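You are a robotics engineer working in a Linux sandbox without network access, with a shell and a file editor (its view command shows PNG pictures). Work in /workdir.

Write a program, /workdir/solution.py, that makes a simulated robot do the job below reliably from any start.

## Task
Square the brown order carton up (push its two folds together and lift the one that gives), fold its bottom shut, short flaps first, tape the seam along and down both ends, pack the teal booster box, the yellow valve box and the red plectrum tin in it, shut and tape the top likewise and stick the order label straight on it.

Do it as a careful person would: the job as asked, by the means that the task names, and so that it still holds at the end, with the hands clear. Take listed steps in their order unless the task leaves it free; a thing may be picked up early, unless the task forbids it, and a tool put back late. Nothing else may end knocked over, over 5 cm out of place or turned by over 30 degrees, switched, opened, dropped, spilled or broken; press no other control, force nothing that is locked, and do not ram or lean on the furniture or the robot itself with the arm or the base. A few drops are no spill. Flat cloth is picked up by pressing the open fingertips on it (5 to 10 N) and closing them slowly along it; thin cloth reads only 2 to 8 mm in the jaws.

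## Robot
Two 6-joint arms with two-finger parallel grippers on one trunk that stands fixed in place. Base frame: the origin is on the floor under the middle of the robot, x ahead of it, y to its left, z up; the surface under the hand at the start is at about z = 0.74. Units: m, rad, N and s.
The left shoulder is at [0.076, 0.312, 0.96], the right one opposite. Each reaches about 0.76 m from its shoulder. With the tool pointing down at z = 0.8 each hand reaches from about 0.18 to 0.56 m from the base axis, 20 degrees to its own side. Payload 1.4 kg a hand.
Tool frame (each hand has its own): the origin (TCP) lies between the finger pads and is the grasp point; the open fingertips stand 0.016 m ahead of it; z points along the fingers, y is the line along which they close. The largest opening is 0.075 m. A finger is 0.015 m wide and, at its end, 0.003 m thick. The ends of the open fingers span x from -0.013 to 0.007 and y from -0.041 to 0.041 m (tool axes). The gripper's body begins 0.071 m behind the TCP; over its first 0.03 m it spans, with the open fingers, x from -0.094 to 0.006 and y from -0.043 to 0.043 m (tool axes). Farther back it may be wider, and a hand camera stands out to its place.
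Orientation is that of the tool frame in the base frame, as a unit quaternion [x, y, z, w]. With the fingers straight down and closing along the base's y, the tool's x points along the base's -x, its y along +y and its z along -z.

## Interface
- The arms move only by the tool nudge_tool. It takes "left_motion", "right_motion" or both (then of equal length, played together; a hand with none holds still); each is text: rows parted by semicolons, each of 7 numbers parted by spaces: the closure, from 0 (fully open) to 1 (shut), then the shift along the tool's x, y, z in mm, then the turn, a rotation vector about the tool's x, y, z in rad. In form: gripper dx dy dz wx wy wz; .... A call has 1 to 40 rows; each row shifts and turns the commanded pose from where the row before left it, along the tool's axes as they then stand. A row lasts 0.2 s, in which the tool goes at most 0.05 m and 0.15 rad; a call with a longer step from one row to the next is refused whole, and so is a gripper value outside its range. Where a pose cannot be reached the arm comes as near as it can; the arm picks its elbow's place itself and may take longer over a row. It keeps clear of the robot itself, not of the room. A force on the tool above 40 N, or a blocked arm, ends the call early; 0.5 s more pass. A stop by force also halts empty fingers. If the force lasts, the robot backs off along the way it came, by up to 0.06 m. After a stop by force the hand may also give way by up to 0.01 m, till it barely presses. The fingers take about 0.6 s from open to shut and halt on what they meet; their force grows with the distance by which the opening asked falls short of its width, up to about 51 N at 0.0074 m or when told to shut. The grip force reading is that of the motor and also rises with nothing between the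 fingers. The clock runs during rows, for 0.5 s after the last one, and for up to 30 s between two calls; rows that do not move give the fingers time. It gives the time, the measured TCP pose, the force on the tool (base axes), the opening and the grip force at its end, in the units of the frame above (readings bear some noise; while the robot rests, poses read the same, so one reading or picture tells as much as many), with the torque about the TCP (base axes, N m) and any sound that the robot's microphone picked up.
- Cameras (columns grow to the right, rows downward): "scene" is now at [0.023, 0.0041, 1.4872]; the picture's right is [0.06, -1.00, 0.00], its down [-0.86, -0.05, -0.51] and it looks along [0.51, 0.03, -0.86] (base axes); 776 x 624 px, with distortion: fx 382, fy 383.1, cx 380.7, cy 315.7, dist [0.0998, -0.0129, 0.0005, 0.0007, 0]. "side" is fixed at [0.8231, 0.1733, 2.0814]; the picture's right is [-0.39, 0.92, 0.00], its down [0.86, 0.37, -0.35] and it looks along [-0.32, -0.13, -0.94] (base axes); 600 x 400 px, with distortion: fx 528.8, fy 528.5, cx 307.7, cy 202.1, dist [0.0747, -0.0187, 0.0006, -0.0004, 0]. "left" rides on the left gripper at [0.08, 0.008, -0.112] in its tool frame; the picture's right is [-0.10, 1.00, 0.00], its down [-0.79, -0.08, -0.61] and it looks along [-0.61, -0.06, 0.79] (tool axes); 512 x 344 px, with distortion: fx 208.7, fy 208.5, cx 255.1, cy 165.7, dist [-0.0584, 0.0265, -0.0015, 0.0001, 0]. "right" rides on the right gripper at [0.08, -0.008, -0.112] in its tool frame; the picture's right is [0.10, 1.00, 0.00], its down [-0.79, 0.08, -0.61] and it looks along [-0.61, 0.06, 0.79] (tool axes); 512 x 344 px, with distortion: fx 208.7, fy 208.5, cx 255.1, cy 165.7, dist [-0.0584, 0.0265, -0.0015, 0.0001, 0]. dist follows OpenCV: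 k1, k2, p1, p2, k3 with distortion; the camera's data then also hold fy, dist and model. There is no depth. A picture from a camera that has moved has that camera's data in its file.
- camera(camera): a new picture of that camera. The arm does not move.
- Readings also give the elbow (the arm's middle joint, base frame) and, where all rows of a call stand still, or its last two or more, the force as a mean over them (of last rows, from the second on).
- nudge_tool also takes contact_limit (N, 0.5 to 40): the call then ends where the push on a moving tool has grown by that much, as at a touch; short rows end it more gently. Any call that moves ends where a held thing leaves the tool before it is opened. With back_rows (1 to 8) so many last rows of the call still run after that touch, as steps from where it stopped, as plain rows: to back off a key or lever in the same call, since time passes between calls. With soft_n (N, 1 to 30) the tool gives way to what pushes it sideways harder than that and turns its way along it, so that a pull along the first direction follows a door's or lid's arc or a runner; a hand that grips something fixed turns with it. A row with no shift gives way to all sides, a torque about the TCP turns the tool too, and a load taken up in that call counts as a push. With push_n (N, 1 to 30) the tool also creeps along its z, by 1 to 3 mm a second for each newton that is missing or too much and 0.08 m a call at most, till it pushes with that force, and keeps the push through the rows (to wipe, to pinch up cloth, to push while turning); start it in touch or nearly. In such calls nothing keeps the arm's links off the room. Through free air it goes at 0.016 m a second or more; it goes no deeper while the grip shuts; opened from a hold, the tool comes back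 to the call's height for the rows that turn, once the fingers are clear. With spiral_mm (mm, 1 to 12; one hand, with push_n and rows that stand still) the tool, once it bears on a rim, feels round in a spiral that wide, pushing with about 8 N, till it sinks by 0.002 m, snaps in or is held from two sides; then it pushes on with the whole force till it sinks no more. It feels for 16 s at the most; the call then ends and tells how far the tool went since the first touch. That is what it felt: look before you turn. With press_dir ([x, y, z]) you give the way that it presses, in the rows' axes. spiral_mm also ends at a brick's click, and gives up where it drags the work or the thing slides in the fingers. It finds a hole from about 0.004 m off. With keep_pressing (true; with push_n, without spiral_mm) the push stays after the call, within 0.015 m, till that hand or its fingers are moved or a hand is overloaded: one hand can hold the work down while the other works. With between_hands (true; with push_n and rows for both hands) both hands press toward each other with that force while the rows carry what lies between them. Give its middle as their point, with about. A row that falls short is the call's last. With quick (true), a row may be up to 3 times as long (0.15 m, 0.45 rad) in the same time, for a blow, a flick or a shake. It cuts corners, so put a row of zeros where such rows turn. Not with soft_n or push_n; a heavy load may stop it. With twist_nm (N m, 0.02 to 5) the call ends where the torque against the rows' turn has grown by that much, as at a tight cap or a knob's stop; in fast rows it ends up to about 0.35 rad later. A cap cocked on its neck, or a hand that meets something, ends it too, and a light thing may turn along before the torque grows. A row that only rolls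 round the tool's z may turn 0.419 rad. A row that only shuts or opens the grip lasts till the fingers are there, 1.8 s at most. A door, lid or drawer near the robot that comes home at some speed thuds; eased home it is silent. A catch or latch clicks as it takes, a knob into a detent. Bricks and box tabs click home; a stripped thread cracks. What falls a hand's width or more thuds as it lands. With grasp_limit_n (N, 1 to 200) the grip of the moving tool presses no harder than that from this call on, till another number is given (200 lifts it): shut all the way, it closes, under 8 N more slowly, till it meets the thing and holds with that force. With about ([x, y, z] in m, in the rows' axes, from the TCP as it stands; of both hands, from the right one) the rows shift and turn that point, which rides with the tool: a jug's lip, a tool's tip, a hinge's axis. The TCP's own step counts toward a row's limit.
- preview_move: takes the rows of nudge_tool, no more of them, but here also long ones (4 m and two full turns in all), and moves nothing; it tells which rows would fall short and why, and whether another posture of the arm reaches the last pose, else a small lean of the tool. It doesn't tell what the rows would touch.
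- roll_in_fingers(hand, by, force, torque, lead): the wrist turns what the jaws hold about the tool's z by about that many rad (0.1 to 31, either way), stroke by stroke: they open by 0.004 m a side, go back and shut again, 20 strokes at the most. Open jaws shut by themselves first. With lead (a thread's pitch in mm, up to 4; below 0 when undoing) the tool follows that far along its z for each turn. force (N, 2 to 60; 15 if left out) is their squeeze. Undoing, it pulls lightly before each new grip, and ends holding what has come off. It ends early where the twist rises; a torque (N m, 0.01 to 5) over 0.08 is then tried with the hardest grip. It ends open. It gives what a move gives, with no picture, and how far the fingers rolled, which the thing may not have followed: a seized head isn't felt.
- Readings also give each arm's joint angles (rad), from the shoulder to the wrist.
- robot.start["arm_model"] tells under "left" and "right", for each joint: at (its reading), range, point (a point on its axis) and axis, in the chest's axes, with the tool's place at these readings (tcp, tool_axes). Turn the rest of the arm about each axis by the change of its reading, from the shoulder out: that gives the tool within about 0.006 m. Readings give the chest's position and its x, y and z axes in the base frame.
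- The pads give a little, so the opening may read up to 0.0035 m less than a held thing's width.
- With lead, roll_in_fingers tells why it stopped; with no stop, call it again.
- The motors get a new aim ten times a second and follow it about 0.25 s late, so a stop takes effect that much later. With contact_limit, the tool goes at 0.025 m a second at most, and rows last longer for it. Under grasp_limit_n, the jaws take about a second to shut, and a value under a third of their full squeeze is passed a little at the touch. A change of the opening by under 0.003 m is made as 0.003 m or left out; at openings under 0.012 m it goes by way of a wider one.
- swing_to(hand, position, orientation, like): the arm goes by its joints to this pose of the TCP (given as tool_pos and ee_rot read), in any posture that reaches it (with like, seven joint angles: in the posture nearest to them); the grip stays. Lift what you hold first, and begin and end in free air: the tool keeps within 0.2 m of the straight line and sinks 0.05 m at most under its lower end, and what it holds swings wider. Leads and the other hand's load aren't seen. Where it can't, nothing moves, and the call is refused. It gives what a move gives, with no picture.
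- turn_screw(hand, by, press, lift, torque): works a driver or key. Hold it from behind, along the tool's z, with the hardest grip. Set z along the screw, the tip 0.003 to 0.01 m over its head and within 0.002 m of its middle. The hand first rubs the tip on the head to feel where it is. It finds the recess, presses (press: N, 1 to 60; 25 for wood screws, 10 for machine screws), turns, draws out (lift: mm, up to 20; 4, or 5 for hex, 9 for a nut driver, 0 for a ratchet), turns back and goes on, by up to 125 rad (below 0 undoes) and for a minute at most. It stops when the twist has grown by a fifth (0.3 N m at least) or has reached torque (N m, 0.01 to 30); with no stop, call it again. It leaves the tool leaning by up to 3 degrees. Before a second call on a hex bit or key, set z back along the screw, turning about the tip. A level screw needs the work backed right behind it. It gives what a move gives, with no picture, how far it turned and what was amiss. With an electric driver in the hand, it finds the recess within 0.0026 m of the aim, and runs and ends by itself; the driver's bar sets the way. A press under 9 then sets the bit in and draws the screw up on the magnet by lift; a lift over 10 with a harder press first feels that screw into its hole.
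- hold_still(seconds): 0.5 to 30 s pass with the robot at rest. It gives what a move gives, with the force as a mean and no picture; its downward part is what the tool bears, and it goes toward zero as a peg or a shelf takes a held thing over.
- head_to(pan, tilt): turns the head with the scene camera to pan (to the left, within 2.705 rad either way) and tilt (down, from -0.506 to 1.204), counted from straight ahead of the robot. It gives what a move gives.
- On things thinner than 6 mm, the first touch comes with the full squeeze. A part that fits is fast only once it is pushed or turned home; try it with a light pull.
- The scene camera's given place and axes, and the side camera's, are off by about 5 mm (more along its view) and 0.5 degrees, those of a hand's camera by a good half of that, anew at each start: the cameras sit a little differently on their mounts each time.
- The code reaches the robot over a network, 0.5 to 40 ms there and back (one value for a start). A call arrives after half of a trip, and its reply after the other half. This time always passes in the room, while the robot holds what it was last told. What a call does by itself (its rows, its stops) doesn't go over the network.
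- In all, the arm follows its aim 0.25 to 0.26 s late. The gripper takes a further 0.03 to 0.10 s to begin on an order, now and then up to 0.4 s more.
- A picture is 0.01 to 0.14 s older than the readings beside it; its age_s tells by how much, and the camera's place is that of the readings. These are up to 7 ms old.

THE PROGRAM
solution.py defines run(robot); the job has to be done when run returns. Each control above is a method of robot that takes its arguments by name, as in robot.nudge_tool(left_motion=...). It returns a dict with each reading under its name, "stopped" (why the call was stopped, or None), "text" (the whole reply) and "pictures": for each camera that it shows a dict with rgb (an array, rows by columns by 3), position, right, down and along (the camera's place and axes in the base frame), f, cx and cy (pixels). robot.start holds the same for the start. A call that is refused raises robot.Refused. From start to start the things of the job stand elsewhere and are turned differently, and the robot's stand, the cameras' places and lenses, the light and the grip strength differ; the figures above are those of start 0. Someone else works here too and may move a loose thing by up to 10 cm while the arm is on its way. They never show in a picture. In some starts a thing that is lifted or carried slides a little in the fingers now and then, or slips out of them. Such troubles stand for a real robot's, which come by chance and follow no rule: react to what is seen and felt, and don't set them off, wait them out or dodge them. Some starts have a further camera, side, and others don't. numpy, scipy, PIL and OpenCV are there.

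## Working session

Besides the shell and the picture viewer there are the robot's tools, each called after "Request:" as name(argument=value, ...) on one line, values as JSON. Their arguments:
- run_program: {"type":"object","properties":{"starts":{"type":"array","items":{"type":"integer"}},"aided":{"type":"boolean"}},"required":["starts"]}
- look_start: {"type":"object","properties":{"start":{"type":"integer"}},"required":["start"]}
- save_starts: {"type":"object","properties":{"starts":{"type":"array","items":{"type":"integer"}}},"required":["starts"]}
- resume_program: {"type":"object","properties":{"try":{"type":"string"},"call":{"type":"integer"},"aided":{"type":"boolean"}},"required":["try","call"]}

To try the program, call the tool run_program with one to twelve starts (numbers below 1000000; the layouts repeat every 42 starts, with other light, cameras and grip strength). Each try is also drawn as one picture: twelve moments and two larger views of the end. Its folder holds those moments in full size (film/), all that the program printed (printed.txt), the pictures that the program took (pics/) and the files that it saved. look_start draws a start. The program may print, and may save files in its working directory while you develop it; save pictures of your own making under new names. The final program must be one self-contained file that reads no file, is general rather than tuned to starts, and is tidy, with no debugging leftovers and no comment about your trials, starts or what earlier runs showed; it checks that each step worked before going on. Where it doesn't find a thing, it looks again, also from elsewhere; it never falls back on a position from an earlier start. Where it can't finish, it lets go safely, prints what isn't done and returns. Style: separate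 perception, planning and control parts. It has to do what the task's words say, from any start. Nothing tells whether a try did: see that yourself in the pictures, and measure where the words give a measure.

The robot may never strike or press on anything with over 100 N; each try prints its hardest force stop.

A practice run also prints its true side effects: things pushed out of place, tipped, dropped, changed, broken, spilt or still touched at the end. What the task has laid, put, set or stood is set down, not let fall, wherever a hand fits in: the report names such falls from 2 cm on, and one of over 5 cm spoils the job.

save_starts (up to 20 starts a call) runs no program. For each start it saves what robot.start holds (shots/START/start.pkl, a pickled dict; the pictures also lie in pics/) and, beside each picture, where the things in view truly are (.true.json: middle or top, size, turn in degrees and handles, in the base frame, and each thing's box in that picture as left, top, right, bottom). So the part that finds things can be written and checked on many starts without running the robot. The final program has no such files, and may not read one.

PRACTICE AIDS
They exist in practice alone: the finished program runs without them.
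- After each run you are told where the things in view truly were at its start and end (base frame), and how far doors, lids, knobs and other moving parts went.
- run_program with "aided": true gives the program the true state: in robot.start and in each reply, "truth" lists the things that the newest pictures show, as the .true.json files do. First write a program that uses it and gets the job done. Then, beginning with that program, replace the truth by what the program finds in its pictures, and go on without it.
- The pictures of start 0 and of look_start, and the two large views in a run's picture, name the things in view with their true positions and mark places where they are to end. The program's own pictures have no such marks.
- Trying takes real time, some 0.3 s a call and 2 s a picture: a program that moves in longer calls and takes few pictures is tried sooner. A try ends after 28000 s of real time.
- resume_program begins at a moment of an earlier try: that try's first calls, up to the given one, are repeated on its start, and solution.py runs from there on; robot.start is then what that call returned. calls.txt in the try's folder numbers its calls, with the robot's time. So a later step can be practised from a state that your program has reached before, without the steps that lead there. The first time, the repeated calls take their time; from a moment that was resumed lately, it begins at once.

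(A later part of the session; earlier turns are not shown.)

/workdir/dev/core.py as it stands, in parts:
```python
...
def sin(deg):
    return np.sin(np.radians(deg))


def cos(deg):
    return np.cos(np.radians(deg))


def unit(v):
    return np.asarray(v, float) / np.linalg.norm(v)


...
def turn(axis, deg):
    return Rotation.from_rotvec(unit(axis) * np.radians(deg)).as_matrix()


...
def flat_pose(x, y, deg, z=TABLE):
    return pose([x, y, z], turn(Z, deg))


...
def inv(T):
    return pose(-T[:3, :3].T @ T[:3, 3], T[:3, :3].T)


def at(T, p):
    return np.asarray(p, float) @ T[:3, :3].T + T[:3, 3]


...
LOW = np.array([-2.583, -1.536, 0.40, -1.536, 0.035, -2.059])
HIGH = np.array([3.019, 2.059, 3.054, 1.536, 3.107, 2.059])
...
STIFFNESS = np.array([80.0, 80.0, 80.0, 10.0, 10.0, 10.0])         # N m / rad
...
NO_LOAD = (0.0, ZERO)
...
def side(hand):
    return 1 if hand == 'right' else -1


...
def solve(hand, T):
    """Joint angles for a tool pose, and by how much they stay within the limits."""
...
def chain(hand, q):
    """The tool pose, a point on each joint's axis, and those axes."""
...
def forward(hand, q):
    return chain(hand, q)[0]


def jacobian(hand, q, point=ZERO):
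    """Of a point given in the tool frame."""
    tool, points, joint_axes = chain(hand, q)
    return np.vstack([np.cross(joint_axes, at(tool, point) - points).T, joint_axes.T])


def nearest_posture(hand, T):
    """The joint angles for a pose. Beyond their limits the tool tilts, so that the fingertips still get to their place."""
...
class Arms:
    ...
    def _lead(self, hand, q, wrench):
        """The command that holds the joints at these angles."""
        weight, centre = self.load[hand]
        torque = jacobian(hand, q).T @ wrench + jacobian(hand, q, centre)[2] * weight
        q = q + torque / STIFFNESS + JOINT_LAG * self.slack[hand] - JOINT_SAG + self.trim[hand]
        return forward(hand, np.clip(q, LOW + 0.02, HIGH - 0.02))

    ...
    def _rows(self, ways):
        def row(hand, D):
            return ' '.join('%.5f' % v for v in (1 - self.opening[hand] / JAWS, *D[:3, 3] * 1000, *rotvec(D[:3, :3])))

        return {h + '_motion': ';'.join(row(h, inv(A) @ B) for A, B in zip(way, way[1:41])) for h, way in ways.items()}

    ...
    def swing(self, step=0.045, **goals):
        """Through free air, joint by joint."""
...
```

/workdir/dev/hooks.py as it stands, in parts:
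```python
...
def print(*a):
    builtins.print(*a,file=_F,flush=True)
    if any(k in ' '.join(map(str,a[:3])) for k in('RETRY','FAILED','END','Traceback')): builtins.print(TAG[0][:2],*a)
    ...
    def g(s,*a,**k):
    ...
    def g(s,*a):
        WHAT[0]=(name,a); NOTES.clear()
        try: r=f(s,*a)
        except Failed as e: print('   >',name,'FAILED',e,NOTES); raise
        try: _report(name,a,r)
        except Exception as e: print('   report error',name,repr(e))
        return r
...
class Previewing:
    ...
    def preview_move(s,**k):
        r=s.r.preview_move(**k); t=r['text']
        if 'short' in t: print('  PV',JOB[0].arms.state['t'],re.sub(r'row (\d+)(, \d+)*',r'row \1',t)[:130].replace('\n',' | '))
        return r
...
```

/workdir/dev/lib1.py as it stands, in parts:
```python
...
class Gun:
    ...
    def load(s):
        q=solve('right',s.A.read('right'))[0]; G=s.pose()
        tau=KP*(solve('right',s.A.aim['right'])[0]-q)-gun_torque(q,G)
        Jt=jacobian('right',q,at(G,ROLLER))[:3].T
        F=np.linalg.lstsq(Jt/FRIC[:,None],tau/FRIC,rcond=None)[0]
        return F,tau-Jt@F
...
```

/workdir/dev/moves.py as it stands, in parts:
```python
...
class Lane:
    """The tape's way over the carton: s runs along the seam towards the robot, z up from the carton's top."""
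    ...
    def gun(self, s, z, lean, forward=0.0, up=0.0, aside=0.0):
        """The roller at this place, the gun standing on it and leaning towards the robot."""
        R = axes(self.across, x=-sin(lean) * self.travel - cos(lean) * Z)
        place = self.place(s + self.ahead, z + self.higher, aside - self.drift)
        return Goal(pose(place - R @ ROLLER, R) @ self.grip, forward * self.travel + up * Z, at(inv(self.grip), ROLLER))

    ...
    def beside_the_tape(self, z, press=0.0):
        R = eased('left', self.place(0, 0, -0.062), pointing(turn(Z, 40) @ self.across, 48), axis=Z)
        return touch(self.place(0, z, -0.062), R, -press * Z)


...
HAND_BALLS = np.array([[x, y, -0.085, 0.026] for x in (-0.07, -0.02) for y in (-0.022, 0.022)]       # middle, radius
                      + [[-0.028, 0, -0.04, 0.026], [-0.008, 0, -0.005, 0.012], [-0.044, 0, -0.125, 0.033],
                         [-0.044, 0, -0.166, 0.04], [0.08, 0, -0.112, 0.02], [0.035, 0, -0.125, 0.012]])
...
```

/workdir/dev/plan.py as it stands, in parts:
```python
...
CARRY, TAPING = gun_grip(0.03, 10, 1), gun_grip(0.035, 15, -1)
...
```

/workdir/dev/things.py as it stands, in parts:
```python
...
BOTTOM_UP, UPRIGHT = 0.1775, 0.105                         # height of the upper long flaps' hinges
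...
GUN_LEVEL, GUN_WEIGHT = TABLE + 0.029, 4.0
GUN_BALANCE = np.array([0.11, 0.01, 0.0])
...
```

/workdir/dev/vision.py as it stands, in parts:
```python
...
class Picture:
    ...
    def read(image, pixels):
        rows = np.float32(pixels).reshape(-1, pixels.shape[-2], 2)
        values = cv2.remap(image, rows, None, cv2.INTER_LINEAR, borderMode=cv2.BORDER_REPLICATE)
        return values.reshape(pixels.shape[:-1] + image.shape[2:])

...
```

View /workdir/runs/077_start21/film.png

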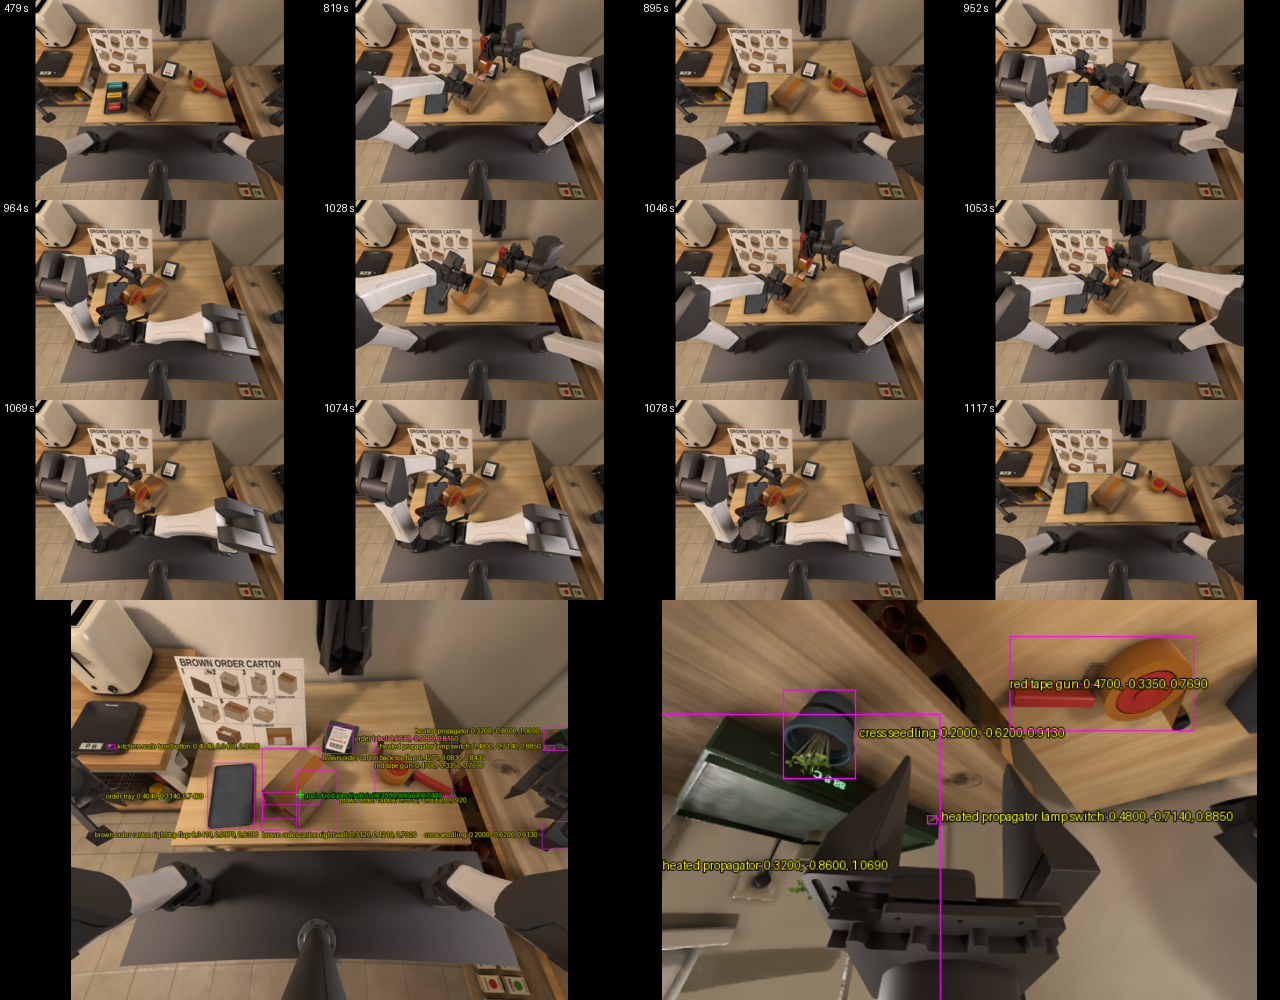

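```bash
cd /workdir
cat > dev/x4.py <<'E'
def experiment(job):
    A=job.arms
    lane=Lane(flat_pose(.43,-.02,-30),BOTTOM_UP+.06)
    A.swing(left=lane.beside_the_tape(0.02), right=lane.gun(0,.012,24))
    A.load['right']=(GUN_WEIGHT, at(inv(TAPING),GUN_BALANCE))
    out={}
    for level,x,y,yaw in itertools.product((UPRIGHT,BOTTOM_UP),(.38,.40,.42,.44,.46,.48),(-.12,-.08,-.04,0,.03,.06,.09),(-50,-42,-34,-26,-18,-10)):
        l=Lane(flat_pose(x,y,yaw),level); g=l.gun
        R=[g(-.035,.05,8),g(-.15,.04,3),g(-.126,-.05,2,6),g(-.035,.012,8,0,-6),g(-.035,.012,8,0,-6),g(.06,.012,48,0,-6),g(.11,.012,50,0,-4),g(.126,-.014,54,-4.5,-1),g(.126,-.05,54,-5.5,-1),g(.126,-.05,30,-4),g(.151,-.05,32),g(.151,.05,25)]
        L=[l.beside_the_tape(.02)]*4+[l.beside_the_tape(0,18)]*8
        ways={h:[A.aim[h]]+[A._lead(h,nearest_posture(h,q.T),q.wrench) for q in G] for h,G in(('left',L),('right',R))}
        try: t=A.robot.r.preview_move(**A._rows(ways))['text']
        except Exception as e: t='REFUSED '+str(e)
        out[level,x,y,yaw]=(t,ways,[solve('right',q.T)[1] for q in R])
    pickle.dump(out,open('map.pkl','wb'))
E
python3 dev/mk3.py last=12 from=077_start21:12 exp=dev/x4.py; cat dev/mk3.py
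```

```text
resume 077_start21 call 656 781.9 781.9
"""mk3.py [true] [last=N] [peek=a,b] [from=RUN[_startS]:INDEX] : dev build of solution.py"""
import sys,pickle,glob
o=dict(a.split('=') if '=' in a else (a,1) for a in sys.argv[1:]); extra='RESUME=None\n'
R=[]
for item in o.get('from','').split(',') if 'from' in o else []:
    run,i=item.split(':'); d=glob.glob('/workdir/runs/%s'%run) or glob.glob('/workdir/runs/%s*'%run); assert len(d)==1,d; d=d[0]
    l=[l for l in pickle.load(open(d+'/log.pkl','rb')) if l.get('index')==int(i)][0]
    calls=[c.split() for c in open(d+'/calls.txt') if c[0].isdigit()]
    c=min([c for c in calls if c[3]!='camera'],key=lambda c:abs(float(c[1])-l['t']))
    R.append((l['t'],int(i),l['snap'])); print('resume',d.split('/')[-1],'call',c[0],c[1],l['t'])
extra='RESUME=%r\n'%R
extra+='PREVIEW=%s\n'%('pv' in o)
extra+='LAST=%s; PEEK=%r\n'%(o.get('last',99),[p for p in o.get('peek','').split(',') if p])
parts=['core','things','vision']+(['eyes_true'] if 'true' in o else ['eyes'])+['plan','moves','steps','hooks']
if 'exp' in o: parts.append(o['exp'])
open('/workdir/solution.py','w').write(''.join(open('/workdir/dev/%s.py'%f).read() for f in parts)+extra)Traceback (most recent call last):
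  File "/workdir/dev/mk3.py", line 16, in <module>
    open('/workdir/solution.py','w').write(''.join(open('/workdir/dev/%s.py'%f).read() for f in parts)+extra)
                                           ~~~~~~~^^^^^^^^^^^^^^^^^^^^^^^^^^^^^^^^^^^^^^^^^^^^^^^^^^^^
  File "/workdir/dev/mk3.py", line 16, in <genexpr>
    open('/workdir/solution.py','w').write(''.join(open('/workdir/dev/%s.py'%f).read() for f in parts)+extra)
                                                   ~~~~^^^^^^^^^^^^^^^^^^^^^^^^
FileNotFoundError: [Errno 2] No such file or directory: '/workdir/dev/dev/x4.py.py'
```

```bash
cd /workdir; python3 dev/mk3.py last=12 from=077_start21:12 exp=x4
```

```text
resume 077_start21 call 656 781.9 781.9
```

Request:
resume_program(try="077_start21", call=656, aided=true)

```text
start 21: the program ran to its end; ended at 814 s after 506 calls; force stops 0; side effects: none; picture: runs/078_start21/film.png
truly, at the start (base frame, m): brown order carton middle [0.385, 0.046, 0.742], turned -110.0 degrees; teal booster box middle [0.486, 0.321, 0.765], turned 95.0 degrees; brown order carton inside top [0.343, 0.061, 0.818], turned -110.0 degrees; yellow valve box middle [0.403, 0.314, 0.764], turned 95.0 degrees; red plectrum tin middle [0.321, 0.307, 0.755], turned 95.0 degrees; order label middle [0.603, -0.09, 0.815], turned -109.0 degrees; order tray middle [0.404, 0.314, 0.746], turned 95.0 degrees; cress seedling middle [0.2, -0.62, 0.913], turned 80.0 degrees; brown order carton left bottom flap middle [0.317, 0.108, 0.748], turned to 0.0 degrees (shut 90.0, open 0.0); red tape gun middle [0.446, -0.3, 0.769], turned 0.0 degrees; brown order carton front bottom flap middle [0.302, 0.076, 0.742], turned to 0.0 degrees (shut 90.0, open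 0.0); brown order carton left wall middle [0.397, 0.079, 0.748], turned to 2.0 degrees (shut 90.0, open 0.0); brown order carton right top flap middle [0.403, -0.157, 0.744], turned to -0.0 degrees (shut 90.0, open 0.0); brown order carton left top flap middle [0.477, 0.05, 0.748], turned to 0.0 degrees (shut 90.0, open 0.0); brown order carton right wall middle [0.323, -0.128, 0.744], turned to 2.0 degrees (shut 90.0, open 0.0); heated propagator warmth selector middle [0.4, -0.721, 0.894], turned to 0.0 degrees (shut 0.0, open 150.0)
truly, at the end (base frame, m): brown order carton middle [0.353, -0.006, 0.792], turned 144.0 degrees; teal booster box middle [0.412, 0.091, 0.768], turned 151.0 degrees; yellow valve box middle [0.342, 0.044, 0.767], turned 154.0 degrees; red plectrum tin middle [0.428, -0.016, 0.758], turned 147.0 degrees; order label middle [0.603, -0.09, 0.815], turned -109.0 degrees; brown order carton back top flap middle [0.43, 0.09, 0.866], turned to 53.1 degrees (shut 90.0, open 0.0); brown order carton front top flap middle [0.371, 0.019, 0.866], turned to 52.6 degrees (shut 90.0, open 0.0); brown order carton left top flap middle [0.461, 0.012, 0.837], turned to 93.0 degrees (shut 90.0, open 0.0); brown order carton right top flap middle [0.34, 0.097, 0.84], turned to 88.7 degrees (shut 90.0, open 0.0); brown order carton back wall middle [0.449, 0.114, 0.792], turned to 87.8 degrees (shut 90.0, open 0.0); brown order carton left bottom flap middle [0.461, 0.012, 0.745], turned to 89.7 degrees (shut 90.0, open 0.0); brown order carton right wall middle [0.311, 0.121, 0.792], turned to 92.2 degrees (shut 90.0, open 0.0); label feeder middle [0.627, -0.099, 0.777], turned -109.0 degrees; carton leaflet middle [0.718, 0.248, 0.873], turned -90.0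 degrees; order tray middle [0.404, 0.314, 0.746], turned 95.0 degrees; red tape gun middle [0.47, -0.334, 0.769], turned 51.0 degrees
truly, parts that move: brown order carton left bottom flap turns from 90 (shut) to 0 (open) degrees: 0 at the start, 0 to 94.1 on the way, 89.7 at the end; brown order carton front bottom flap turns from 90 (shut) to 0 (open) degrees: 0 at the start, 0 to 90.3 on the way, 90 at the end; brown order carton left wall turns from 90 (shut) to 0 (open) degrees: 2 at the start, 2 to 92.3 on the way, 92.2 at the end; brown order carton right top flap turns from 90 (shut) to 0 (open) degrees: -0 at the start, -0.6 to 129.9 on the way, 88.7 at the end; brown order carton left top flap turns from 90 (shut) to 0 (open) degrees: 0 at the start, -0.1 to 155 on the way, 93 at the end; brown order carton right wall turns from 90 (shut) to 0 (open) degrees: 2 at the start, 2 to 92.3 on the way, 92.2 at the end; heated propagator warmth selector turns from 0 (shut) to 150 (open) degrees: 0 at the start, 0 to 0 on the way, 0 at the end; kitchen scale tare button slides from 0 (shut) to 2 (open) mm: -0 at the start, -0 to -0 on the way, -0 at the end
```

```bash
cd /workdir; cat > tmp/map1.py <<'E'
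import pickle,re,collections
M=pickle.load(open('runs/078_start21/map.pkl','rb'))
def code(t):
    if t.startswith('REF'): return 'X'
    f=re.findall(r'row (\d+): ([^;]*);',t)
    if not f: return '.'
    r,w=f[0]
    return {'other arm':'A',"robot's body":'B'}.get(w.split('meet the ')[-1],'r')+'%x'%int(r)
print(collections.Counter(re.sub(r'[\d.]+','',v[0])[:150] for v in M.values()).most_common(6))
for level in (.105,.1775):
  for x in (.38,.40,.42,.44,.46,.48):
    print(level,x)
    for y in (-.12,-.08,-.04,0,.03,.06,.09):
        print('  %5.2f'%y,' '.join('%-3s'%code(M[level,x,y,yaw][0]) for yaw in (-50,-42,-34,-26,-18,-10)),'  ',' '.join('%5.2f'%min(M[level,x,y,yaw][2]) for yaw in (-50,-42,-34,-26,-18,-10)))
E
python3 tmp/map1.py
```

```text
[('every row is in reach', 285), ('right hand would fall short: row , , , , , ,  (row : the arm would meet the other arm; short by  m and  rad; no clear posture reaches the last pose fr', 79), ('right hand would fall short: row  (row : the arm would meet the other arm; short by  m and  rad; another posture of the arm reaches the last pose)', 38), ('right hand would fall short: row , , , , , ,  (row : the arm would meet the other arm; short by  m and  rad; another posture of the arm reaches the la', 20), ('right hand would fall short: row  (row : the arm would meet the other arm; short by  m and  rad; no clear posture reaches the last pose from here; it ', 19), ('right hand would fall short: row  (row : the arm would meet the other arm; short by  m and  rad; no clear posture reaches the last pose from here)', 17)]
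0.105 0.38
  -0.12 Ac  .   .   .   .   .       0.44  0.42  0.29  0.14 -0.04 -0.15
  -0.08 Ac  .   .   .   .   .       0.44  0.52  0.41  0.28  0.09 -0.08
  -0.04 Ac  .   .   .   .   .       0.45  0.53  0.54  0.41  0.23  0.04
   0.00 A7  .   B8  .   .   .       0.45  0.53  0.63  0.54  0.38  0.18
   0.03 A6  A8  .   B8  B8  .       0.45  0.54  0.63  0.62  0.50  0.29
   0.06 A6  A7  .   B8  .   .       0.45  0.54  0.64  0.67  0.51  0.27
   0.09 A6  A6  A8  .   B8  .       0.31  0.55  0.65  0.67  0.44  0.20
0.105 0.4
  -0.12 Ac  .   .   .   .   .       0.50  0.43  0.30  0.12 -0.06 -0.16
  -0.08 Ac  .   .   .   .   .       0.49  0.56  0.42  0.26  0.07 -0.10
  -0.04 A8  Ac  .   .   .   .       0.49  0.58  0.55  0.42  0.22  0.03
   0.00 A7  Ac  .   .   .   .       0.49  0.58  0.67  0.55  0.37  0.17
   0.03 A6  A8  .   .   .   .       0.49  0.58  0.68  0.60  0.43  0.18
   0.06 A6  A7  .   .   .   .       0.49  0.58  0.69  0.61  0.38  0.13
   0.09 A6  A6  A8  .   .   .       0.32  0.58  0.69  0.55  0.31  0.07
0.105 0.42
  -0.12 Ac  .   .   .   .   .       0.55  0.44  0.30  0.11 -0.07 -0.16
  -0.08 Ac  Ac  .   .   .   .       0.54  0.57  0.44  0.26  0.06 -0.11
  -0.04 A7  Ac  .   .   .   .       0.54  0.63  0.57  0.41  0.21  0.02
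   0.00 A6  Ac  .   .   .   .       0.53  0.63  0.65  0.54  0.33  0.08
   0.03 A6  A7  .   .   .   .       0.53  0.63  0.71  0.53  0.29  0.05
   0.06 A6  A7  Ac  .   .   .       0.52  0.62  0.71  0.48  0.24 -0.00
   0.09 A6  A6  A7  .   .   .       0.32  0.62  0.65  0.42  0.18 -0.16
0.105 0.44
  -0.12 A7  .   .   .   .   .       0.61  0.46  0.30  0.10 -0.07 -0.17
  -0.08 A7  Ac  .   .   .   .       0.59  0.60  0.46  0.25  0.06 -0.16
  -0.04 A6  Ac  .   .   .   .       0.58  0.68  0.57  0.41  0.20 -0.16
   0.00 A6  Ac  Ac  .   .   .       0.57  0.67  0.64  0.43  0.19 -0.16
   0.03 A6  A7  Ac  .   .   .       0.57  0.67  0.63  0.40  0.16 -0.16
   0.06 A6  A6  Ac  .   .   .       0.55  0.67  0.58  0.35  0.11 -0.16
   0.09 A6  A6  A7  .   .   .       0.31  0.66  0.52  0.29  0.05 -0.20
0.105 0.46
  -0.12 A6  .   .   .   .   .       0.64  0.49  0.31  0.11 -0.06 -0.31
  -0.08 A6  Ac  .   .   .   .       0.64  0.60  0.47  0.26  0.05 -0.23
  -0.04 A6  Ac  Ac  .   .   .       0.63  0.68  0.55  0.31  0.07 -0.20
   0.00 A6  A8  Ac  .   .   .       0.61  0.72  0.53  0.30  0.05 -0.20
   0.03 A6  A7  Ac  .   .   .       0.60  0.71  0.50  0.26  0.02 -0.23
   0.06 A6  A6  Ac  Ac  .   .       0.54  0.67  0.45  0.22 -0.03 -0.28
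   0.09 A6  A6  A7  Ac  .   .       0.30  0.61  0.39  0.16 -0.16 -0.33
0.105 0.48
  -0.12 A6  .   .   .   .   .       0.64  0.53  0.32  0.12 -0.16 -0.45
  -0.08 A6  Ac  .   .   .   .       0.69  0.59  0.41  0.17 -0.16 -0.37
  -0.04 A6  Ac  Ac  .   .   .       0.67  0.65  0.42  0.18 -0.16 -0.34
   0.00 A6  A6  Ac  .   .   .       0.65  0.63  0.40  0.16 -0.16 -0.35
   0.03 A6  A6  Ac  Ac  .   .       0.64  0.59  0.36  0.13 -0.16 -0.37
   0.06 A6  A6  Ac  Ac  .   .       0.51  0.55  0.32  0.08 -0.16 -0.41
   0.09 A6  A6  A7  Ac  .   .       0.28  0.48  0.26  0.02 -0.22 -0.47
0.1775 0.38
  -0.12 Ac  .   .   .   .   .       0.44  0.51  0.47  0.32  0.15 -0.16
  -0.08 Ac  .   .   .   .   .       0.44  0.52  0.59  0.43  0.22 -0.03
  -0.04 A6  Ac  .   B9  .   .       0.45  0.53  0.61  0.46  0.25  0.01
   0.00 A6  Ac  B8  .   .   .       0.45  0.53  0.63  0.45  0.24  0.01
   0.03 A6  A9  Ac  B8  B8  .       0.45  0.54  0.62  0.42  0.21 -0.02
   0.06 A6  A6  Ac  B8  .   .       0.28  0.54  0.58  0.38  0.16 -0.16
   0.09 A6  A6  A9  Ac  B8  .       0.09  0.36  0.52  0.32  0.10 -0.16
0.1775 0.4
  -0.12 A7  .   .   .   .   .       0.50  0.57  0.45  0.28  0.03 -0.24
  -0.08 A7  .   .   .   .   .       0.49  0.57  0.54  0.33  0.10 -0.16
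  -0.04 A6  Ac  .   .   .   .       0.49  0.58  0.56  0.35  0.12 -0.16
   0.00 A6  Ac  .   .   .   .       0.49  0.58  0.54  0.33  0.11 -0.16
   0.03 A6  A7  Ac  .   .   .       0.45  0.58  0.51  0.30  0.09 -0.16
   0.06 A6  A6  Ac  .   .   .       0.27  0.53  0.47  0.26  0.04 -0.19
   0.09 A6  A6  A9  Ac  .   .       0.09  0.35  0.41  0.20 -0.02 -0.24
0.1775 0.42
  -0.12 A7  .   .   .   .   .       0.55  0.60  0.39  0.16 -0.16 -0.37
  -0.08 A6  Ac  .   .   .   .       0.54  0.63  0.43  0.21 -0.02 -0.28
  -0.04 A6  Ac  .   .   .   .       0.54  0.63  0.44  0.23  0.00 -0.24
   0.00 A6  Ac  Ac  .   .   .       0.53  0.63  0.43  0.21 -0.01 -0.25
   0.03 A6  A6  Ac  .   .   .       0.44  0.59  0.40  0.19 -0.08 -0.27
   0.06 A6  A6  Ac  Ac  .   .       0.26  0.51  0.35  0.14 -0.16 -0.31
   0.09 A6  A6  A7  Ac  .   .       0.07  0.34  0.30  0.09 -0.16 -0.37
0.1775 0.44
  -0.12 A6  .   .   .   .   .       0.61  0.49  0.27  0.04 -0.21 -0.49
  -0.08 A6  Ac  .   .   .   .       0.59  0.52  0.31  0.09 -0.16 -0.41
  -0.04 A6  Ac  .   .   .   .       0.58  0.53  0.32  0.11 -0.16 -0.38
   0.00 A6  A6  Ac  .   .   .       0.57  0.51  0.31  0.09 -0.16 -0.38
   0.03 A6  A6  Ac  .   .   .       0.42  0.48  0.28  0.06 -0.16 -0.40
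   0.06 A6  A6  Ac  Ac  .   .       0.24  0.44  0.24  0.02 -0.20 -0.44
   0.09 A6  A6  A6  Ac  .   .       0.05  0.32  0.18 -0.05 -0.26 -0.49
0.1775 0.46
  -0.12 A6  A7  .   .   .   .       0.58  0.37  0.15 -0.16 -0.34 -0.62
  -0.08 A6  A7  .   .   .   .       0.61  0.41  0.19 -0.05 -0.28 -0.54
  -0.04 A6  A7  .   .   .   .       0.61  0.42  0.20 -0.02 -0.25 -0.51
   0.00 A6  A6  Ac  .   .   .       0.56  0.40  0.19 -0.04 -0.26 -0.51
   0.03 A6  A6  Ac  .   .   .       0.39  0.37  0.16 -0.16 -0.29 -0.53
   0.06 A6  A6  A6  Ac  .   .       0.21  0.32  0.12 -0.16 -0.33 -0.57
   0.09 A6  A6  A6  Ac  .   .       0.03  0.27  0.06 -0.16 -0.38 -0.62
0.1775 0.48
  -0.12 A6  A7  .   .   .   .       0.47  0.26  0.03 -0.20 -0.46 -0.75
  -0.08 A6  A7  .   .   .   .       0.50  0.29  0.07 -0.16 -0.41 -0.68
  -0.04 A6  A6  Ac  .   .   .       0.50  0.30  0.08 -0.16 -0.39 -0.64
   0.00 A6  A6  Ac  .   .   .       0.48  0.28  0.06 -0.16 -0.39 -0.64
   0.03 A6  A6  Ac  .   .   .       0.36  0.25  0.04 -0.19 -0.42 -0.66
   0.06 A6  A6  A6  Ac  .   .       0.18  0.21 -0.01 -0.23 -0.46 -0.70
   0.09 A6  A6  A6  Ac  .   .      -0.01  0.15 -0.16 -0.28 -0.51 -0.75
```

```bash
cd /workdir; cat dev/vt.py | head -40; cat tmp/body.py | head -40; ls shots | tr '\n' ' '; ls tmp
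```

```text
import sys,json,glob,pickle,time
exec(''.join(open('/workdir/dev/'+f+'.py').read() for f in ('core','things','vision')))
np.set_printoptions(precision=3,suppress=True,linewidth=200)
def alltruth(s):
    T={}
    for f in glob.glob('/workdir/shots/%d/pics/*.true.json'%s): T.update({t['name'].replace('brown order carton','C'):t for t in list(json.load(open(f)).values())[-1]})
    return T
def shot(s,cam='scene'): return pickle.load(open('/workdir/shots/%d/start.pkl'%s,'rb'))['pictures'][cam]
def looks(pattern):
    for f in sorted(glob.glob('/workdir/runs/%s/log.pkl'%pattern)):
        for l in pickle.load(open(f,'rb')):
            if 'shot' in l: l['run']=f.split('/')[-2]; yield l
def sheet(ims,cols,out='/workdir/tmp/a.png'):
    H=max(i.shape[0] for i in ims);W=max(i.shape[1] for i in ims); o=np.zeros((-(-len(ims)//cols)*H,cols*W,3),np.uint8)
    for k,i in enumerate(ims): o[k//cols*H:k//cols*H+i.shape[0],k%cols*W:k%cols*W+i.shape[1]]=i if i.ndim==3 else i[...,None]
    cv2.imwrite(out,o[...,::-1])
def draw(P,shapes,box=None,scale=2.0,text='',size=(200,200)):
    px=[P.project(along_lines(s,*P.spots(s))) for s in shapes]
    if box is None:
        c=(px[0].min(0)+px[0].max(0))/2; c=np.clip(c,np.array(size)/2,np.array(P.rgb.shape[1::-1])-np.array(size)/2); box=(int(c[0]-size[0]/2),int(c[1]-size[1]/2),int(c[0]-size[0]/2)+size[0],int(c[1]-size[1]/2)+size[1])
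    im=cv2.resize(P.rgb[box[1]:box[3],box[0]:box[2]].astype(np.uint8),None,fx=scale,fy=scale,interpolation=cv2.INTER_CUBIC)
    for p,col in zip(px,((0,255,0),(255,0,255),(0,200,255))):
        for u,v in (p-box[:2]+.5)*scale-.5: cv2.circle(im,(int(round(u)),int(round(v))),1,col,-1) if scale>2.5 else im.__setitem__((slice(max(0,int(round(v))),max(0,int(round(v))+2)),slice(max(0,int(round(u))),max(0,int(round(u))+2))),col)
    cv2.putText(im,text,(4,14),0,.45,(255,255,0),1); return im
from PIL import Image
def runpic(p):
    f=glob.glob('/workdir/runs/'+p)[0]; d=json.load(open(f.replace('.png','.json'))); d['rgb']=np.array(Image.open(f).convert('RGB')); return d
def toolof(sh,hand):
    C=Picture(sh).camera; s=1 if hand=='left' else -1
    M=pose([.08,.008*s,-.112],np.column_stack([[-.10*s,1,0],[-.79,-.08*s,-.61],[-.61,-.06*s,.79]])); M[:3,:3]=Rotation.from_matrix(M[:3,:3]).as_matrix()
    return C@inv(M)
NOTES=[]
def note(*a): NOTES.append(a)
exec(open('/workdir/dev/core.py').read()+open('/workdir/dev/aid.py').read())
HAND_BALLS=np.array([[-.07,.022,-.085,.026],[-.07,-.022,-.085,.026],[-.02,.022,-.085,.026],[-.02,-.022,-.085,.026],[-.028,0,-.04,.026],[-.008,0,-.005,.012],[-.044,0,-.125,.033],[.08,0,-.112,.02],[.035,0,-.125,.012]])
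def balls(h,T):
    q,m=solve(h,T); T,P,Ax=chain(h,q); S,E,F,Wr=P[1:5]; d=unit(F-E); crank=E+turn(Ax[2],-76)@d*.06
    pts=[(S,.05),(S+(E-S)/3,.042),(S+(E-S)*2/3,.042),(E,.05),(crank,.05)]+[(crank+(F-crank)*f,.038) for f in(.25,.5,.75,1)]+[(Wr,.036),(Wr-side(h)*Ax[4]*.05,.038)]
    return np.vstack([[np.append(p,r) for p,r in pts],np.column_stack([at(T,HAND_BALLS[:,:3]),HAND_BALLS[:,3]])]),m
GUN_BALLS=np.array([[x,0,0,.016] for x in(-.05,-.02,.02,.06)]+[[.1295+.026*cos(a),.026+.026*sin(a),0,.031] for a in (0,90,180,270)]+[[.15,-.02,0,.029],[.19,-.02,0,.029]]+[[.2355,-.0335,z,.014] for z in(-.016,.016)])
def gballs(G): return np.column_stack([at(G,GUN_BALLS[:,:3]),GUN_BALLS[:,3]])
def gap(a,b): return (np.linalg.norm(a[:,None,:3]-b[None,:,:3],axis=2)-a[:,None,3]-b[None,:,3]).min()
def fixed(b):
    post=(np.hypot(b[:,0]+.03,b[:,1])-.02-b[:,3]).min(); b=b[2:]
    plate=(np.hypot(np.maximum(b[:,0]-.165,0),np.maximum(b[:,2]-.86,0))-b[:,3]).min()
    return min(post,plate,(b[:,2]-.74-b[:,3]).min())
0 1 10 11 12 13 14 15 16 17 18 19 2 20 21 22 23 24 25 26 27 28 29 3 30 31 32 33 34 35 36 37 38 39 4 40 41 42 43 5 6 7 8 9 a.png
b.png
body.py
e.py
f1.py
g1.py
g2.py
g3.py
g4.py
g5.py
g6.py
g7.py
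gun.png
ims.pkl
label.png
map1.py
o1.txt
o2.txt
ortho.py
p1.py
p2.py
p3.py
p4.py
red.png
reg.py
s10.py
s11.py
s12.py
s13.py
s14.py
s15.py
s5.py
s6.py
s7.py
s8.py
s9.py
steps_069.py
teal.png
v1.py
v10.py
v2.py
v3.py
v4.py
v5.py
v6.py
v7.py
v8.py
v9.py
vision_old.py
yellow.png
z.py
```

```bash
cd /workdir; cat > tmp/map2.py <<'E'
exec(open('/workdir/dev/vt.py').read())
exec(open('/workdir/dev/plan.py').read()+open('/workdir/dev/moves.py').read())
M=pickle.load(open('runs/078_start21/map.pkl','rb'))
names=['S','U1','U2','E','crank','F1','F2','F3','F4','W','W2']+['h%d'%i for i in range(len(HAND_BALLS))]
def balls(h,T):
    q,m=solve(h,T); T,P,Ax=chain(h,q); S,E,F,Wr=P[1:5]; d=unit(F-E); crank=E+turn(Ax[2],-76)@d*.06
    pts=[(S,.05),(S+(E-S)/3,.042),(S+(E-S)*2/3,.042),(E,.05),(crank,.05)]+[(crank+(F-crank)*f,.038) for f in(.25,.5,.75,1)]+[(Wr,.036),(Wr-side(h)*Ax[4]*.05,.038)]
    return np.vstack([[np.append(p,r) for p,r in pts],np.column_stack([at(T,HAND_BALLS[:,:3]),HAND_BALLS[:,3]])])
rows=[]
for k,(t,ways,m) in M.items():
    if min(m)<0: continue
    f=re.findall(r'row (\d+): ([^;]*);',t); first=int(f[0][0]) if f else 99
    if f and 'other' not in f[0][1]: continue
    for r in range(5,min(12,first)+1):
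        a,b=balls('left',ways['left'][r]),balls('right',ways['right'][r])
        D=np.linalg.norm(a[:,None,:3]-b[None,:,:3],axis=2)-a[:,None,3]-b[None,:,3]; i,j=np.unravel_index(D.argmin(),D.shape)
        rows.append((round(D.min(),3),r==first,r,names[i],names[j],k))
rows.sort()
for r in [r for r in rows if r[1]][-45:]: print(r)
print()
for r in [r for r in rows if not r[1]][:15]: print(r)
E
python3 tmp/map2.py
```

```text
(np.float64(0.029), True, 12, 'crank', 'h5', (0.1775, 0.42, 0.03, -34))
(np.float64(0.03), True, 6, 'E', 'h0', (0.105, 0.48, 0, -42))
(np.float64(0.03), True, 6, 'E', 'h4', (0.1775, 0.38, -0.04, -50))
(np.float64(0.03), True, 12, 'E', 'h5', (0.105, 0.44, 0.03, -34))
(np.float64(0.031), True, 12, 'crank', 'h4', (0.105, 0.38, -0.08, -50))
(np.float64(0.031), True, 12, 'crank', 'h5', (0.105, 0.4, -0.12, -50))
(np.float64(0.031), True, 12, 'crank', 'h5', (0.1775, 0.42, -0.04, -42))
(np.float64(0.031), True, 12, 'crank', 'h5', (0.1775, 0.42, 0.09, -26))
(np.float64(0.031), True, 12, 'crank', 'h5', (0.1775, 0.44, -0.04, -42))
(np.float64(0.032), True, 7, 'F1', 'h5', (0.1775, 0.48, -0.12, -42))
(np.float64(0.033), True, 6, 'F2', 'h5', (0.1775, 0.44, -0.12, -50))
(np.float64(0.033), True, 12, 'crank', 'h5', (0.105, 0.42, -0.04, -42))
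(np.float64(0.034), True, 6, 'E', 'h1', (0.1775, 0.46, 0.06, -34))
(np.float64(0.034), True, 12, 'crank', 'h5', (0.105, 0.46, -0.08, -42))
(np.float64(0.034), True, 12, 'crank', 'h5', (0.105, 0.46, 0, -34))
(np.float64(0.034), True, 12, 'crank', 'h5', (0.1775, 0.4, -0.04, -42))
(np.float64(0.035), True, 12, 'crank', 'h5', (0.1775, 0.4, 0.03, -34))
(np.float64(0.035), True, 12, 'crank', 'h5', (0.1775, 0.4, 0.09, -26))
(np.float64(0.036), True, 6, 'E', 'h4', (0.1775, 0.48, -0.04, -42))
(np.float64(0.036), True, 12, 'crank', 'h5', (0.105, 0.44, -0.08, -42))
(np.float64(0.037), True, 6, 'F2', 'h5', (0.105, 0.46, -0.12, -50))
(np.float64(0.037), True, 12, 'crank', 'h5', (0.105, 0.48, 0.06, -26))
(np.float64(0.037), True, 12, 'crank', 'h5', (0.1775, 0.46, 0, -34))
(np.float64(0.038), True, 12, 'crank', 'h5', (0.105, 0.48, -0.08, -42))
(np.float64(0.039), True, 12, 'crank', 'h5', (0.105, 0.38, -0.12, -50))
(np.float64(0.039), True, 12, 'crank', 'h5', (0.1775, 0.44, 0, -34))
(np.float64(0.04), True, 12, 'E', 'h5', (0.105, 0.4, -0.04, -42))
(np.float64(0.04), True, 12, 'F1', 'h5', (0.1775, 0.38, 0.09, -26))
(np.float64(0.04), True, 12, 'crank', 'h5', (0.1775, 0.38, -0.04, -42))
(np.float64(0.04), True, 12, 'crank', 'h5', (0.1775, 0.48, 0, -34))
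(np.float64(0.041), True, 12, 'F1', 'h5', (0.1775, 0.38, 0.03, -34))
(np.float64(0.041), True, 12, 'crank', 'h5', (0.1775, 0.44, 0.06, -26))
(np.float64(0.042), True, 12, 'F1', 'h5', (0.105, 0.44, 0, -34))
(np.float64(0.042), True, 12, 'crank', 'h5', (0.1775, 0.42, 0, -34))
(np.float64(0.043), True, 7, 'crank', 'h4', (0.1775, 0.46, -0.12, -42))
(np.float64(0.043), True, 12, 'E', 'h5', (0.105, 0.46, 0.06, -26))
(np.float64(0.043), True, 12, 'crank', 'h5', (0.105, 0.42, -0.08, -42))
(np.float64(0.043), True, 12, 'crank', 'h5', (0.105, 0.48, -0.04, -34))
(np.float64(0.045), True, 12, 'crank', 'h5', (0.1775, 0.42, 0.06, -26))
(np.float64(0.046), True, 12, 'crank', 'h5', (0.1775, 0.38, -0.12, -50))
(np.float64(0.047), True, 12, 'crank', 'h5', (0.105, 0.46, -0.04, -34))
(np.float64(0.047), True, 12, 'crank', 'h5', (0.105, 0.48, 0.03, -26))
(np.float64(0.05), True, 12, 'crank', 'h5', (0.1775, 0.42, -0.08, -42))
(np.float64(0.052), True, 12, 'crank', 'h5', (0.1775, 0.44, -0.08, -42))
(np.float64(0.061), True, 12, 'crank', 'h5', (0.1775, 0.48, -0.04, -34))

(np.float64(-0.008), False, 7, 'U2', 'h4', (0.1775, 0.4, 0.09, -34))
(np.float64(-0.006), False, 7, 'U2', 'h4', (0.1775, 0.38, 0.09, -34))
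(np.float64(-0.001), False, 7, 'U1', 'h4', (0.105, 0.38, 0.09, -34))
(np.float64(0.001), False, 7, 'U2', 'h4', (0.1775, 0.38, 0.03, -42))
(np.float64(0.001), False, 8, 'U2', 'h4', (0.1775, 0.4, 0.09, -34))
(np.float64(0.004), False, 7, 'U1', 'h4', (0.105, 0.4, 0.09, -34))
(np.float64(0.006), False, 8, 'U2', 'h4', (0.1775, 0.38, 0.09, -34))
(np.float64(0.008), False, 8, 'U2', 'h4', (0.1775, 0.38, 0.03, -42))
(np.float64(0.01), False, 6, 'U2', 'h1', (0.105, 0.4, 0, -50))
(np.float64(0.01), False, 7, 'U2', 'h1', (0.105, 0.46, 0, -42))
(np.float64(0.011), False, 6, 'U2', 'h1', (0.105, 0.42, 0.06, -42))
(np.float64(0.011), False, 7, 'E', 'h4', (0.1775, 0.48, 0.03, -34))
(np.float64(0.011), False, 7, 'U1', 'h1', (0.105, 0.4, 0.03, -42))
(np.float64(0.011), False, 7, 'U2', 'h1', (0.105, 0.4, -0.04, -50))
(np.float64(0.011), False, 8, 'U1', 'h1', (0.105, 0.38, -0.04, -50))
```

```bash
cd /workdir; cat tmp/p4.py | head -40; cat > tmp/map3.py <<'E'
exec(open('/workdir/tmp/map2.py').read().split('rows=[]')[0])
HANDLE=np.array([[x,0,0,.018] for x in(-.045,-.02,.01,.06)]+[[.1295+.026*cos(a),.026+.026*sin(a),0,.031] for a in (0,90,180,270)])
class D:  pass
def lead(h,g,load=NO_LOAD):
    q=nearest_posture(h,g.T); w,c=load
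    return forward(h,np.clip(q+(jacobian(h,q).T@g.wrench+jacobian(h,q,c)[2]*w)/STIFFNESS,LOW,HIGH))
def margins(level,x,y,yaw):
    l=Lane(flat_pose(x,y,yaw),level); g=l.gun
    R=[g(.06,.012,48,0,-6),g(.11,.012,50,0,-4),g(.126,-.014,54,-4.5,-1),g(.126,-.05,54,-5.5,-1),g(.151,-.05,32)]
    a=balls('left',l.beside_the_tape(0,18).T); gap=1;post=1
    for r in R:
        b=balls('right',r.T); G=r.T@inv(TAPING); b=np.vstack([b,np.column_stack([at(G,HANDLE[:,:3]),HANDLE[:,3]])])
        gap=min(gap,(np.linalg.norm(a[:,None,:3]-b[None,:,:3],axis=2)-a[:,None,3]-b[None,:,3]).min())
        b=balls('right',lead('right',r,(GUN_WEIGHT, at(inv(TAPING),GUN_BALANCE))))
        post=min(post,(np.hypot(b[:,0]+.03,b[:,1])-.03-b[:,3]).min())
    m=min(solve('right',q.T)[1] for q in R+[g(-.15,.04,3),g(-.126,-.05,2,6),g(-.126,.01,2,6)])
    m2=solve('right',g(-.126,.015,2,6).T)[1]
    return gap,post,m,m2
if __name__=='__main__':
  for x in (.38,.395,.41,.43,.45,.47):
    print(x)
    for y in (-.08,-.04,0,.03,.06):
        print('  %5.2f'%y,' | '.join('%3d %3d %3d %3d'%tuple(np.min([margins(lv,x,y,yaw) for lv in(UPRIGHT,BOTTOM_UP)],axis=0)*(1000,1000,100,100)) for yaw in (-42,-38,-34,-30,-26,-22,-18)))
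E
python3 tmp/map3.py
```

```text
exec(''.join(open('/workdir/dev/'+f+'.py').read() for f in ('core','things','plan','moves')))
np.set_printoptions(precision=2,suppress=True,linewidth=200)
tube=flat_pose(.43,-.02,-90)
for yaw in (-100,-90,-80):
  print('yaw',yaw)
  for x in (.37,.39,.41,.43,.45,.47):
    out=[]
    for y in (-.12,-.08,-.04,0,.04,.08):
        end=flat_pose(x,y,yaw)
        m=min(solve('right',standing_up(tube,end,d,.015))[1] for d in np.linspace(0,1,6))
        T=standing_up(tube,end,1,-.004); m1=solve('right',T)[1]; m2=solve('right',shifted(T,.06*Z-.05*Y))[1]
        ms=min(solve(h,g.T)[1] for a in (0,50,140) for lv in (BOTTOM_UP,UPRIGHT) for h,g in press_short_flaps(end,lv,a).items())
        mp=min(solve('left',flap_pinch(end,lv))[1] for lv in (BOTTOM_UP,UPRIGHT))
        out.append('%5.2f %5.2f %5.2f s%5.2f p%5.2f'%(m,m1,m2,ms,mp))
    print(x,'| '.join(out))
print(solve('right',standing_up(tube,flat_pose(.42,-.02,-90),1,-.004)), standing_up(tube,flat_pose(.42,-.02,-90),1,-.004))
0.38
  -0.08  23   4  51  76 |  23 -10  51  70 |  23 -17  44  64 |  23 -14  37  59 |  23   1  28  53 |  23  16  18  48 |  23  18   8  43
  -0.04  12   4  52  88 |  23   1  56  81 |  23 -10  58  74 |  23 -20  51  68 |  23 -20  43  62 |  23  -7  33  57 |  23  12  23  48
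   0.00 -12   7  53  99 |   8   1  57  91 |  23  -5  62  84 |  23  -5  55  77 |  23 -19  45  68 |  23 -21  34  57 |  23 -13  23  47
   0.03 -27  10  53 101 | -12   2  58  92 |   7  -1  62  83 |  23  -8  52  74 |  23  -3  42  64 |  23 -17  31  54 |  23 -19  20  43
   0.06 -39  11  54  95 | -34   5  59  87 | -16   0  57  78 |   4  -3  47  68 |  23  -9  37  59 |  23  -5  27  48 |  23 -14  16  38
0.395
  -0.08  23  18  56  76 |  23   4  52  70 |  23  -1  45  64 |  23   0  36  58 |  23  12  26  53 |  23  30  16  48 |  23  31   7  37
  -0.04   7  16  56  87 |  23  13  60  80 |  23   3  58  74 |  23  -5  48  68 |  23  -5  37  61 |  23   5  26  50 |  23  23  15  39
   0.00 -17  18  56  97 |   3  13  61  88 |  23   6  56  79 |  23   6  46  69 |  23  -4  36  59 |  23  -6  25  48 |  23   0  14  37
   0.03 -33  20  57  93 | -15  13  62  84 |   5  10  53  75 |  23   3  43  65 |  23   7  33  55 |  23  -3  22  45 |  23  -4  11  34
   0.06 -35  20  57  87 | -32  15  59  79 | -17  10  49  69 |   1   7  39  60 |  23   2  28  50 |  23   6  18  40 |  23   0   7  29
0.41
  -0.08  23  32  60  76 |  23  19  53  70 |  23  14  46  64 |  23  15  36  58 |  23  25  25  51 |  23  42  15  40 |  23  45   3  28
  -0.04   4  28  60  87 |  23  25  60  80 |  23  17  50  72 |  23   9  39  62 |  23  10  28  52 |  23  18  17  41 |  23  35   6  30
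   0.00 -22  29  60  89 |   0  25  58  79 |  21  18  48  70 |  23  20  38  60 |  23   9  27  50 |  23   8  16  39 |  23  15   5  28
   0.03 -38  30  60  85 | -19  24  55  76 |   1  21  45  66 |  23  16  35  56 |  23  18  24  46 |  23  10  13  36 |  23  10   2  25
   0.06 -39  30  60  79 | -34  25  50  70 | -17  20  40  61 |   1  18  30  51 |  21  14  20  41 |  23  17   9  31 |  23  14  -1  20
0.43
  -0.08  14  49  57  76 |  23  39  47  70 |  23  34  37  60 |  23  35  26  50 |  23  43  15  39 |  23  58   3  27 |  23  64 -15  15
  -0.04  -1  44  58  80 |  21  40  48  71 |  23  37  38  61 |  23  30  27  50 |  23  30  16  40 |  23  37   5  29 |  23  52 -15  17
   0.00 -25  43  56  77 |  -5  39  47  68 |  16  35  36  58 |  23  36  26  48 |  23  29  15  37 |  23  28   4  27 |  23  35 -15  15
   0.03 -42  43  53  73 | -25  38  44  64 |  -3  35  33  54 |  18  32  23  44 |  23  34  12  34 |  23  30   1  23 |  23  30 -15  12
   0.06 -41  42  49  68 | -40  38  39  59 | -23  35  29  49 |  -2  32  19  39 |  19  31   8  29 |  23  33  -2  18 |  23  33 -15   7
0.45
  -0.08   7  64  46  69 |  23  59  36  59 |  23  54  25  48 |  23  55  14  37 |  23  62   2  26 |  23  75 -15  15 |  23  84 -21   2
  -0.04 -11  61  47  69 |  11  56  37  59 |  23  56  26  48 |  23  50  15  38 |  23  50   4  27 |  23  57 -15  16 |  23  69 -19   4
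   0.00 -27  57  45  66 |  -8  54  35  56 |  12  51  24  46 |  23  51  14  36 |  23  49   2  25 |  23  48 -15  14 |  23  54 -19   3
   0.03 -40  56  42  62 | -27  52  32  52 |  -7  50  21  42 |  14  48  11  32 |  23  49   0  21 |  23  50 -15  11 |  23  50 -22   0
   0.06 -38  53  38  57 | -43  51  28  47 | -27  49  17  37 |  -6  47   6  27 |  15  47 -14  17 |  23  48 -15   6 |  23  53 -26 -15
0.47
  -0.08  -1  79  34  57 |  22  79  24  46 |  23  74  13  36 |  23  74   1  25 |  23  81 -15  13 |  23  93 -21   2 |  23 104 -34 -15
  -0.04 -17  75  35  57 |   3  72  25  46 |  23  72  14  36 |  23  70   3  25 |  23  70 -15  14 |  23  76 -19   3 |  23  87 -31 -15
   0.00 -37  71  33  54 | -15  68  23  44 |   7  67  12  34 |  23  67   1  23 |  23  69 -15  12 |  23  68 -21   1 |  23  74 -32 -15
   0.03 -48  68  30  50 | -27  67  20  40 |  -9  64   9  30 |  11  64  -1  20 |  23  64 -15   9 |  23  70 -23  -1 |  23  70 -35 -15
   0.06 -47  62  26  45 | -40  64  16  35 | -29  63   5  25 |  -9  61 -15  15 |  12  63 -16   4 |  23  64 -27 -15 |  23  71 -39 -17
```

```bash
cd /workdir; cat tmp/p3.py | head -50; echo ----; cat tmp/p2.py | head -30
```

```text
exec(''.join(open('/workdir/dev/'+f+'.py').read() for f in ('core','things','plan','moves')))
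for yaw in (-38,-30,-20,-10,0):
  print('yaw',yaw)
  for x in (.37,.40,.43,.46):
    out=[]
    for y in (-.1,-.05,0,.05,.1):
        f=Flip(flat_pose(x,y,yaw)); s=''
        for h in HANDS:
            places=[f.place(h,a,z,off) for a,z in f.RISE+f.SINK for off in (0,.02)]
            s+='%2.0f/%5.2f '%(np.degrees(np.arccos(f.R[h][:,2]@f.inward[h])),reach(h,places,f.R[h]))
        out.append(s)
    print(x,'| '.join(out))
----
exec(open('/workdir/solution.py').read())
import json,glob
def alltruth(s):
    T={}
    for f in glob.glob('/workdir/shots/%d/pics/*.true.json'%s): T.update({t['name']:t for t in list(json.load(open(f)).values())[-1]})
    return T
def rect(t):
    C=flat_pose(*t['centre'][:2],t['yaw']); a,b=t['size'][0]/2,t['size'][1]/2
    return at(C,np.array([[x,y,0] for x in np.linspace(-a,a,12) for y in np.linspace(-b,b,12)]))
for s in range(42):
    T=alltruth(s); st=pickle.load(open('/workdir/shots/%d/start.pkl'%s,'rb')); P=Picture(st['pictures']['scene'])
    e=find_table_edge(P); c=find_clutter(P,e); c=c[(c[:,0]>.55)&(c[:,1]>.05)]
    try:
        l=T['order label']; Lb=flat_pose(*l['centre'][:2],l['yaw']+90,LABEL_LEVEL)
        room=Room(e,np.vstack([c,np.zeros((0,2))])).plus(rect(T['order tray'])).plus(at(Lb,FEEDER_OUTLINE))
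    except KeyError as x: continue
    t0=time.time(); Wk=plan_work_spot(room); p=plan_labelling(room,Lb,Wk); way=p.way_to_pinch()
    Pk=plan_packing_spot(room,Wk@pose(-.025*X,turn(Z,8)))
    print(s,'W',Wk[:2,3],'%.0f'%yaw_of(Wk),'L',Lb[:2,3],'%.0f'%yaw_of(Lb),'->',p.C[:2,3],'%.0f'%yaw_of(p.C),p.roll,p.swivel,'m',*['%.2f'%solve('right',X_)[1] for X_ in (way[0],way[2],p.pinch(*p.PEEL[3]),p.lay(42,.02),p.lay(4,back=.04))],'gap %.3f'%min(gap_to_shut_carton(X_,p.C) for X_ in way),'| pack',Pk[:2,3],'%.0f'%yaw_of(Pk),'%.1fs'%(time.time()-t0))
```

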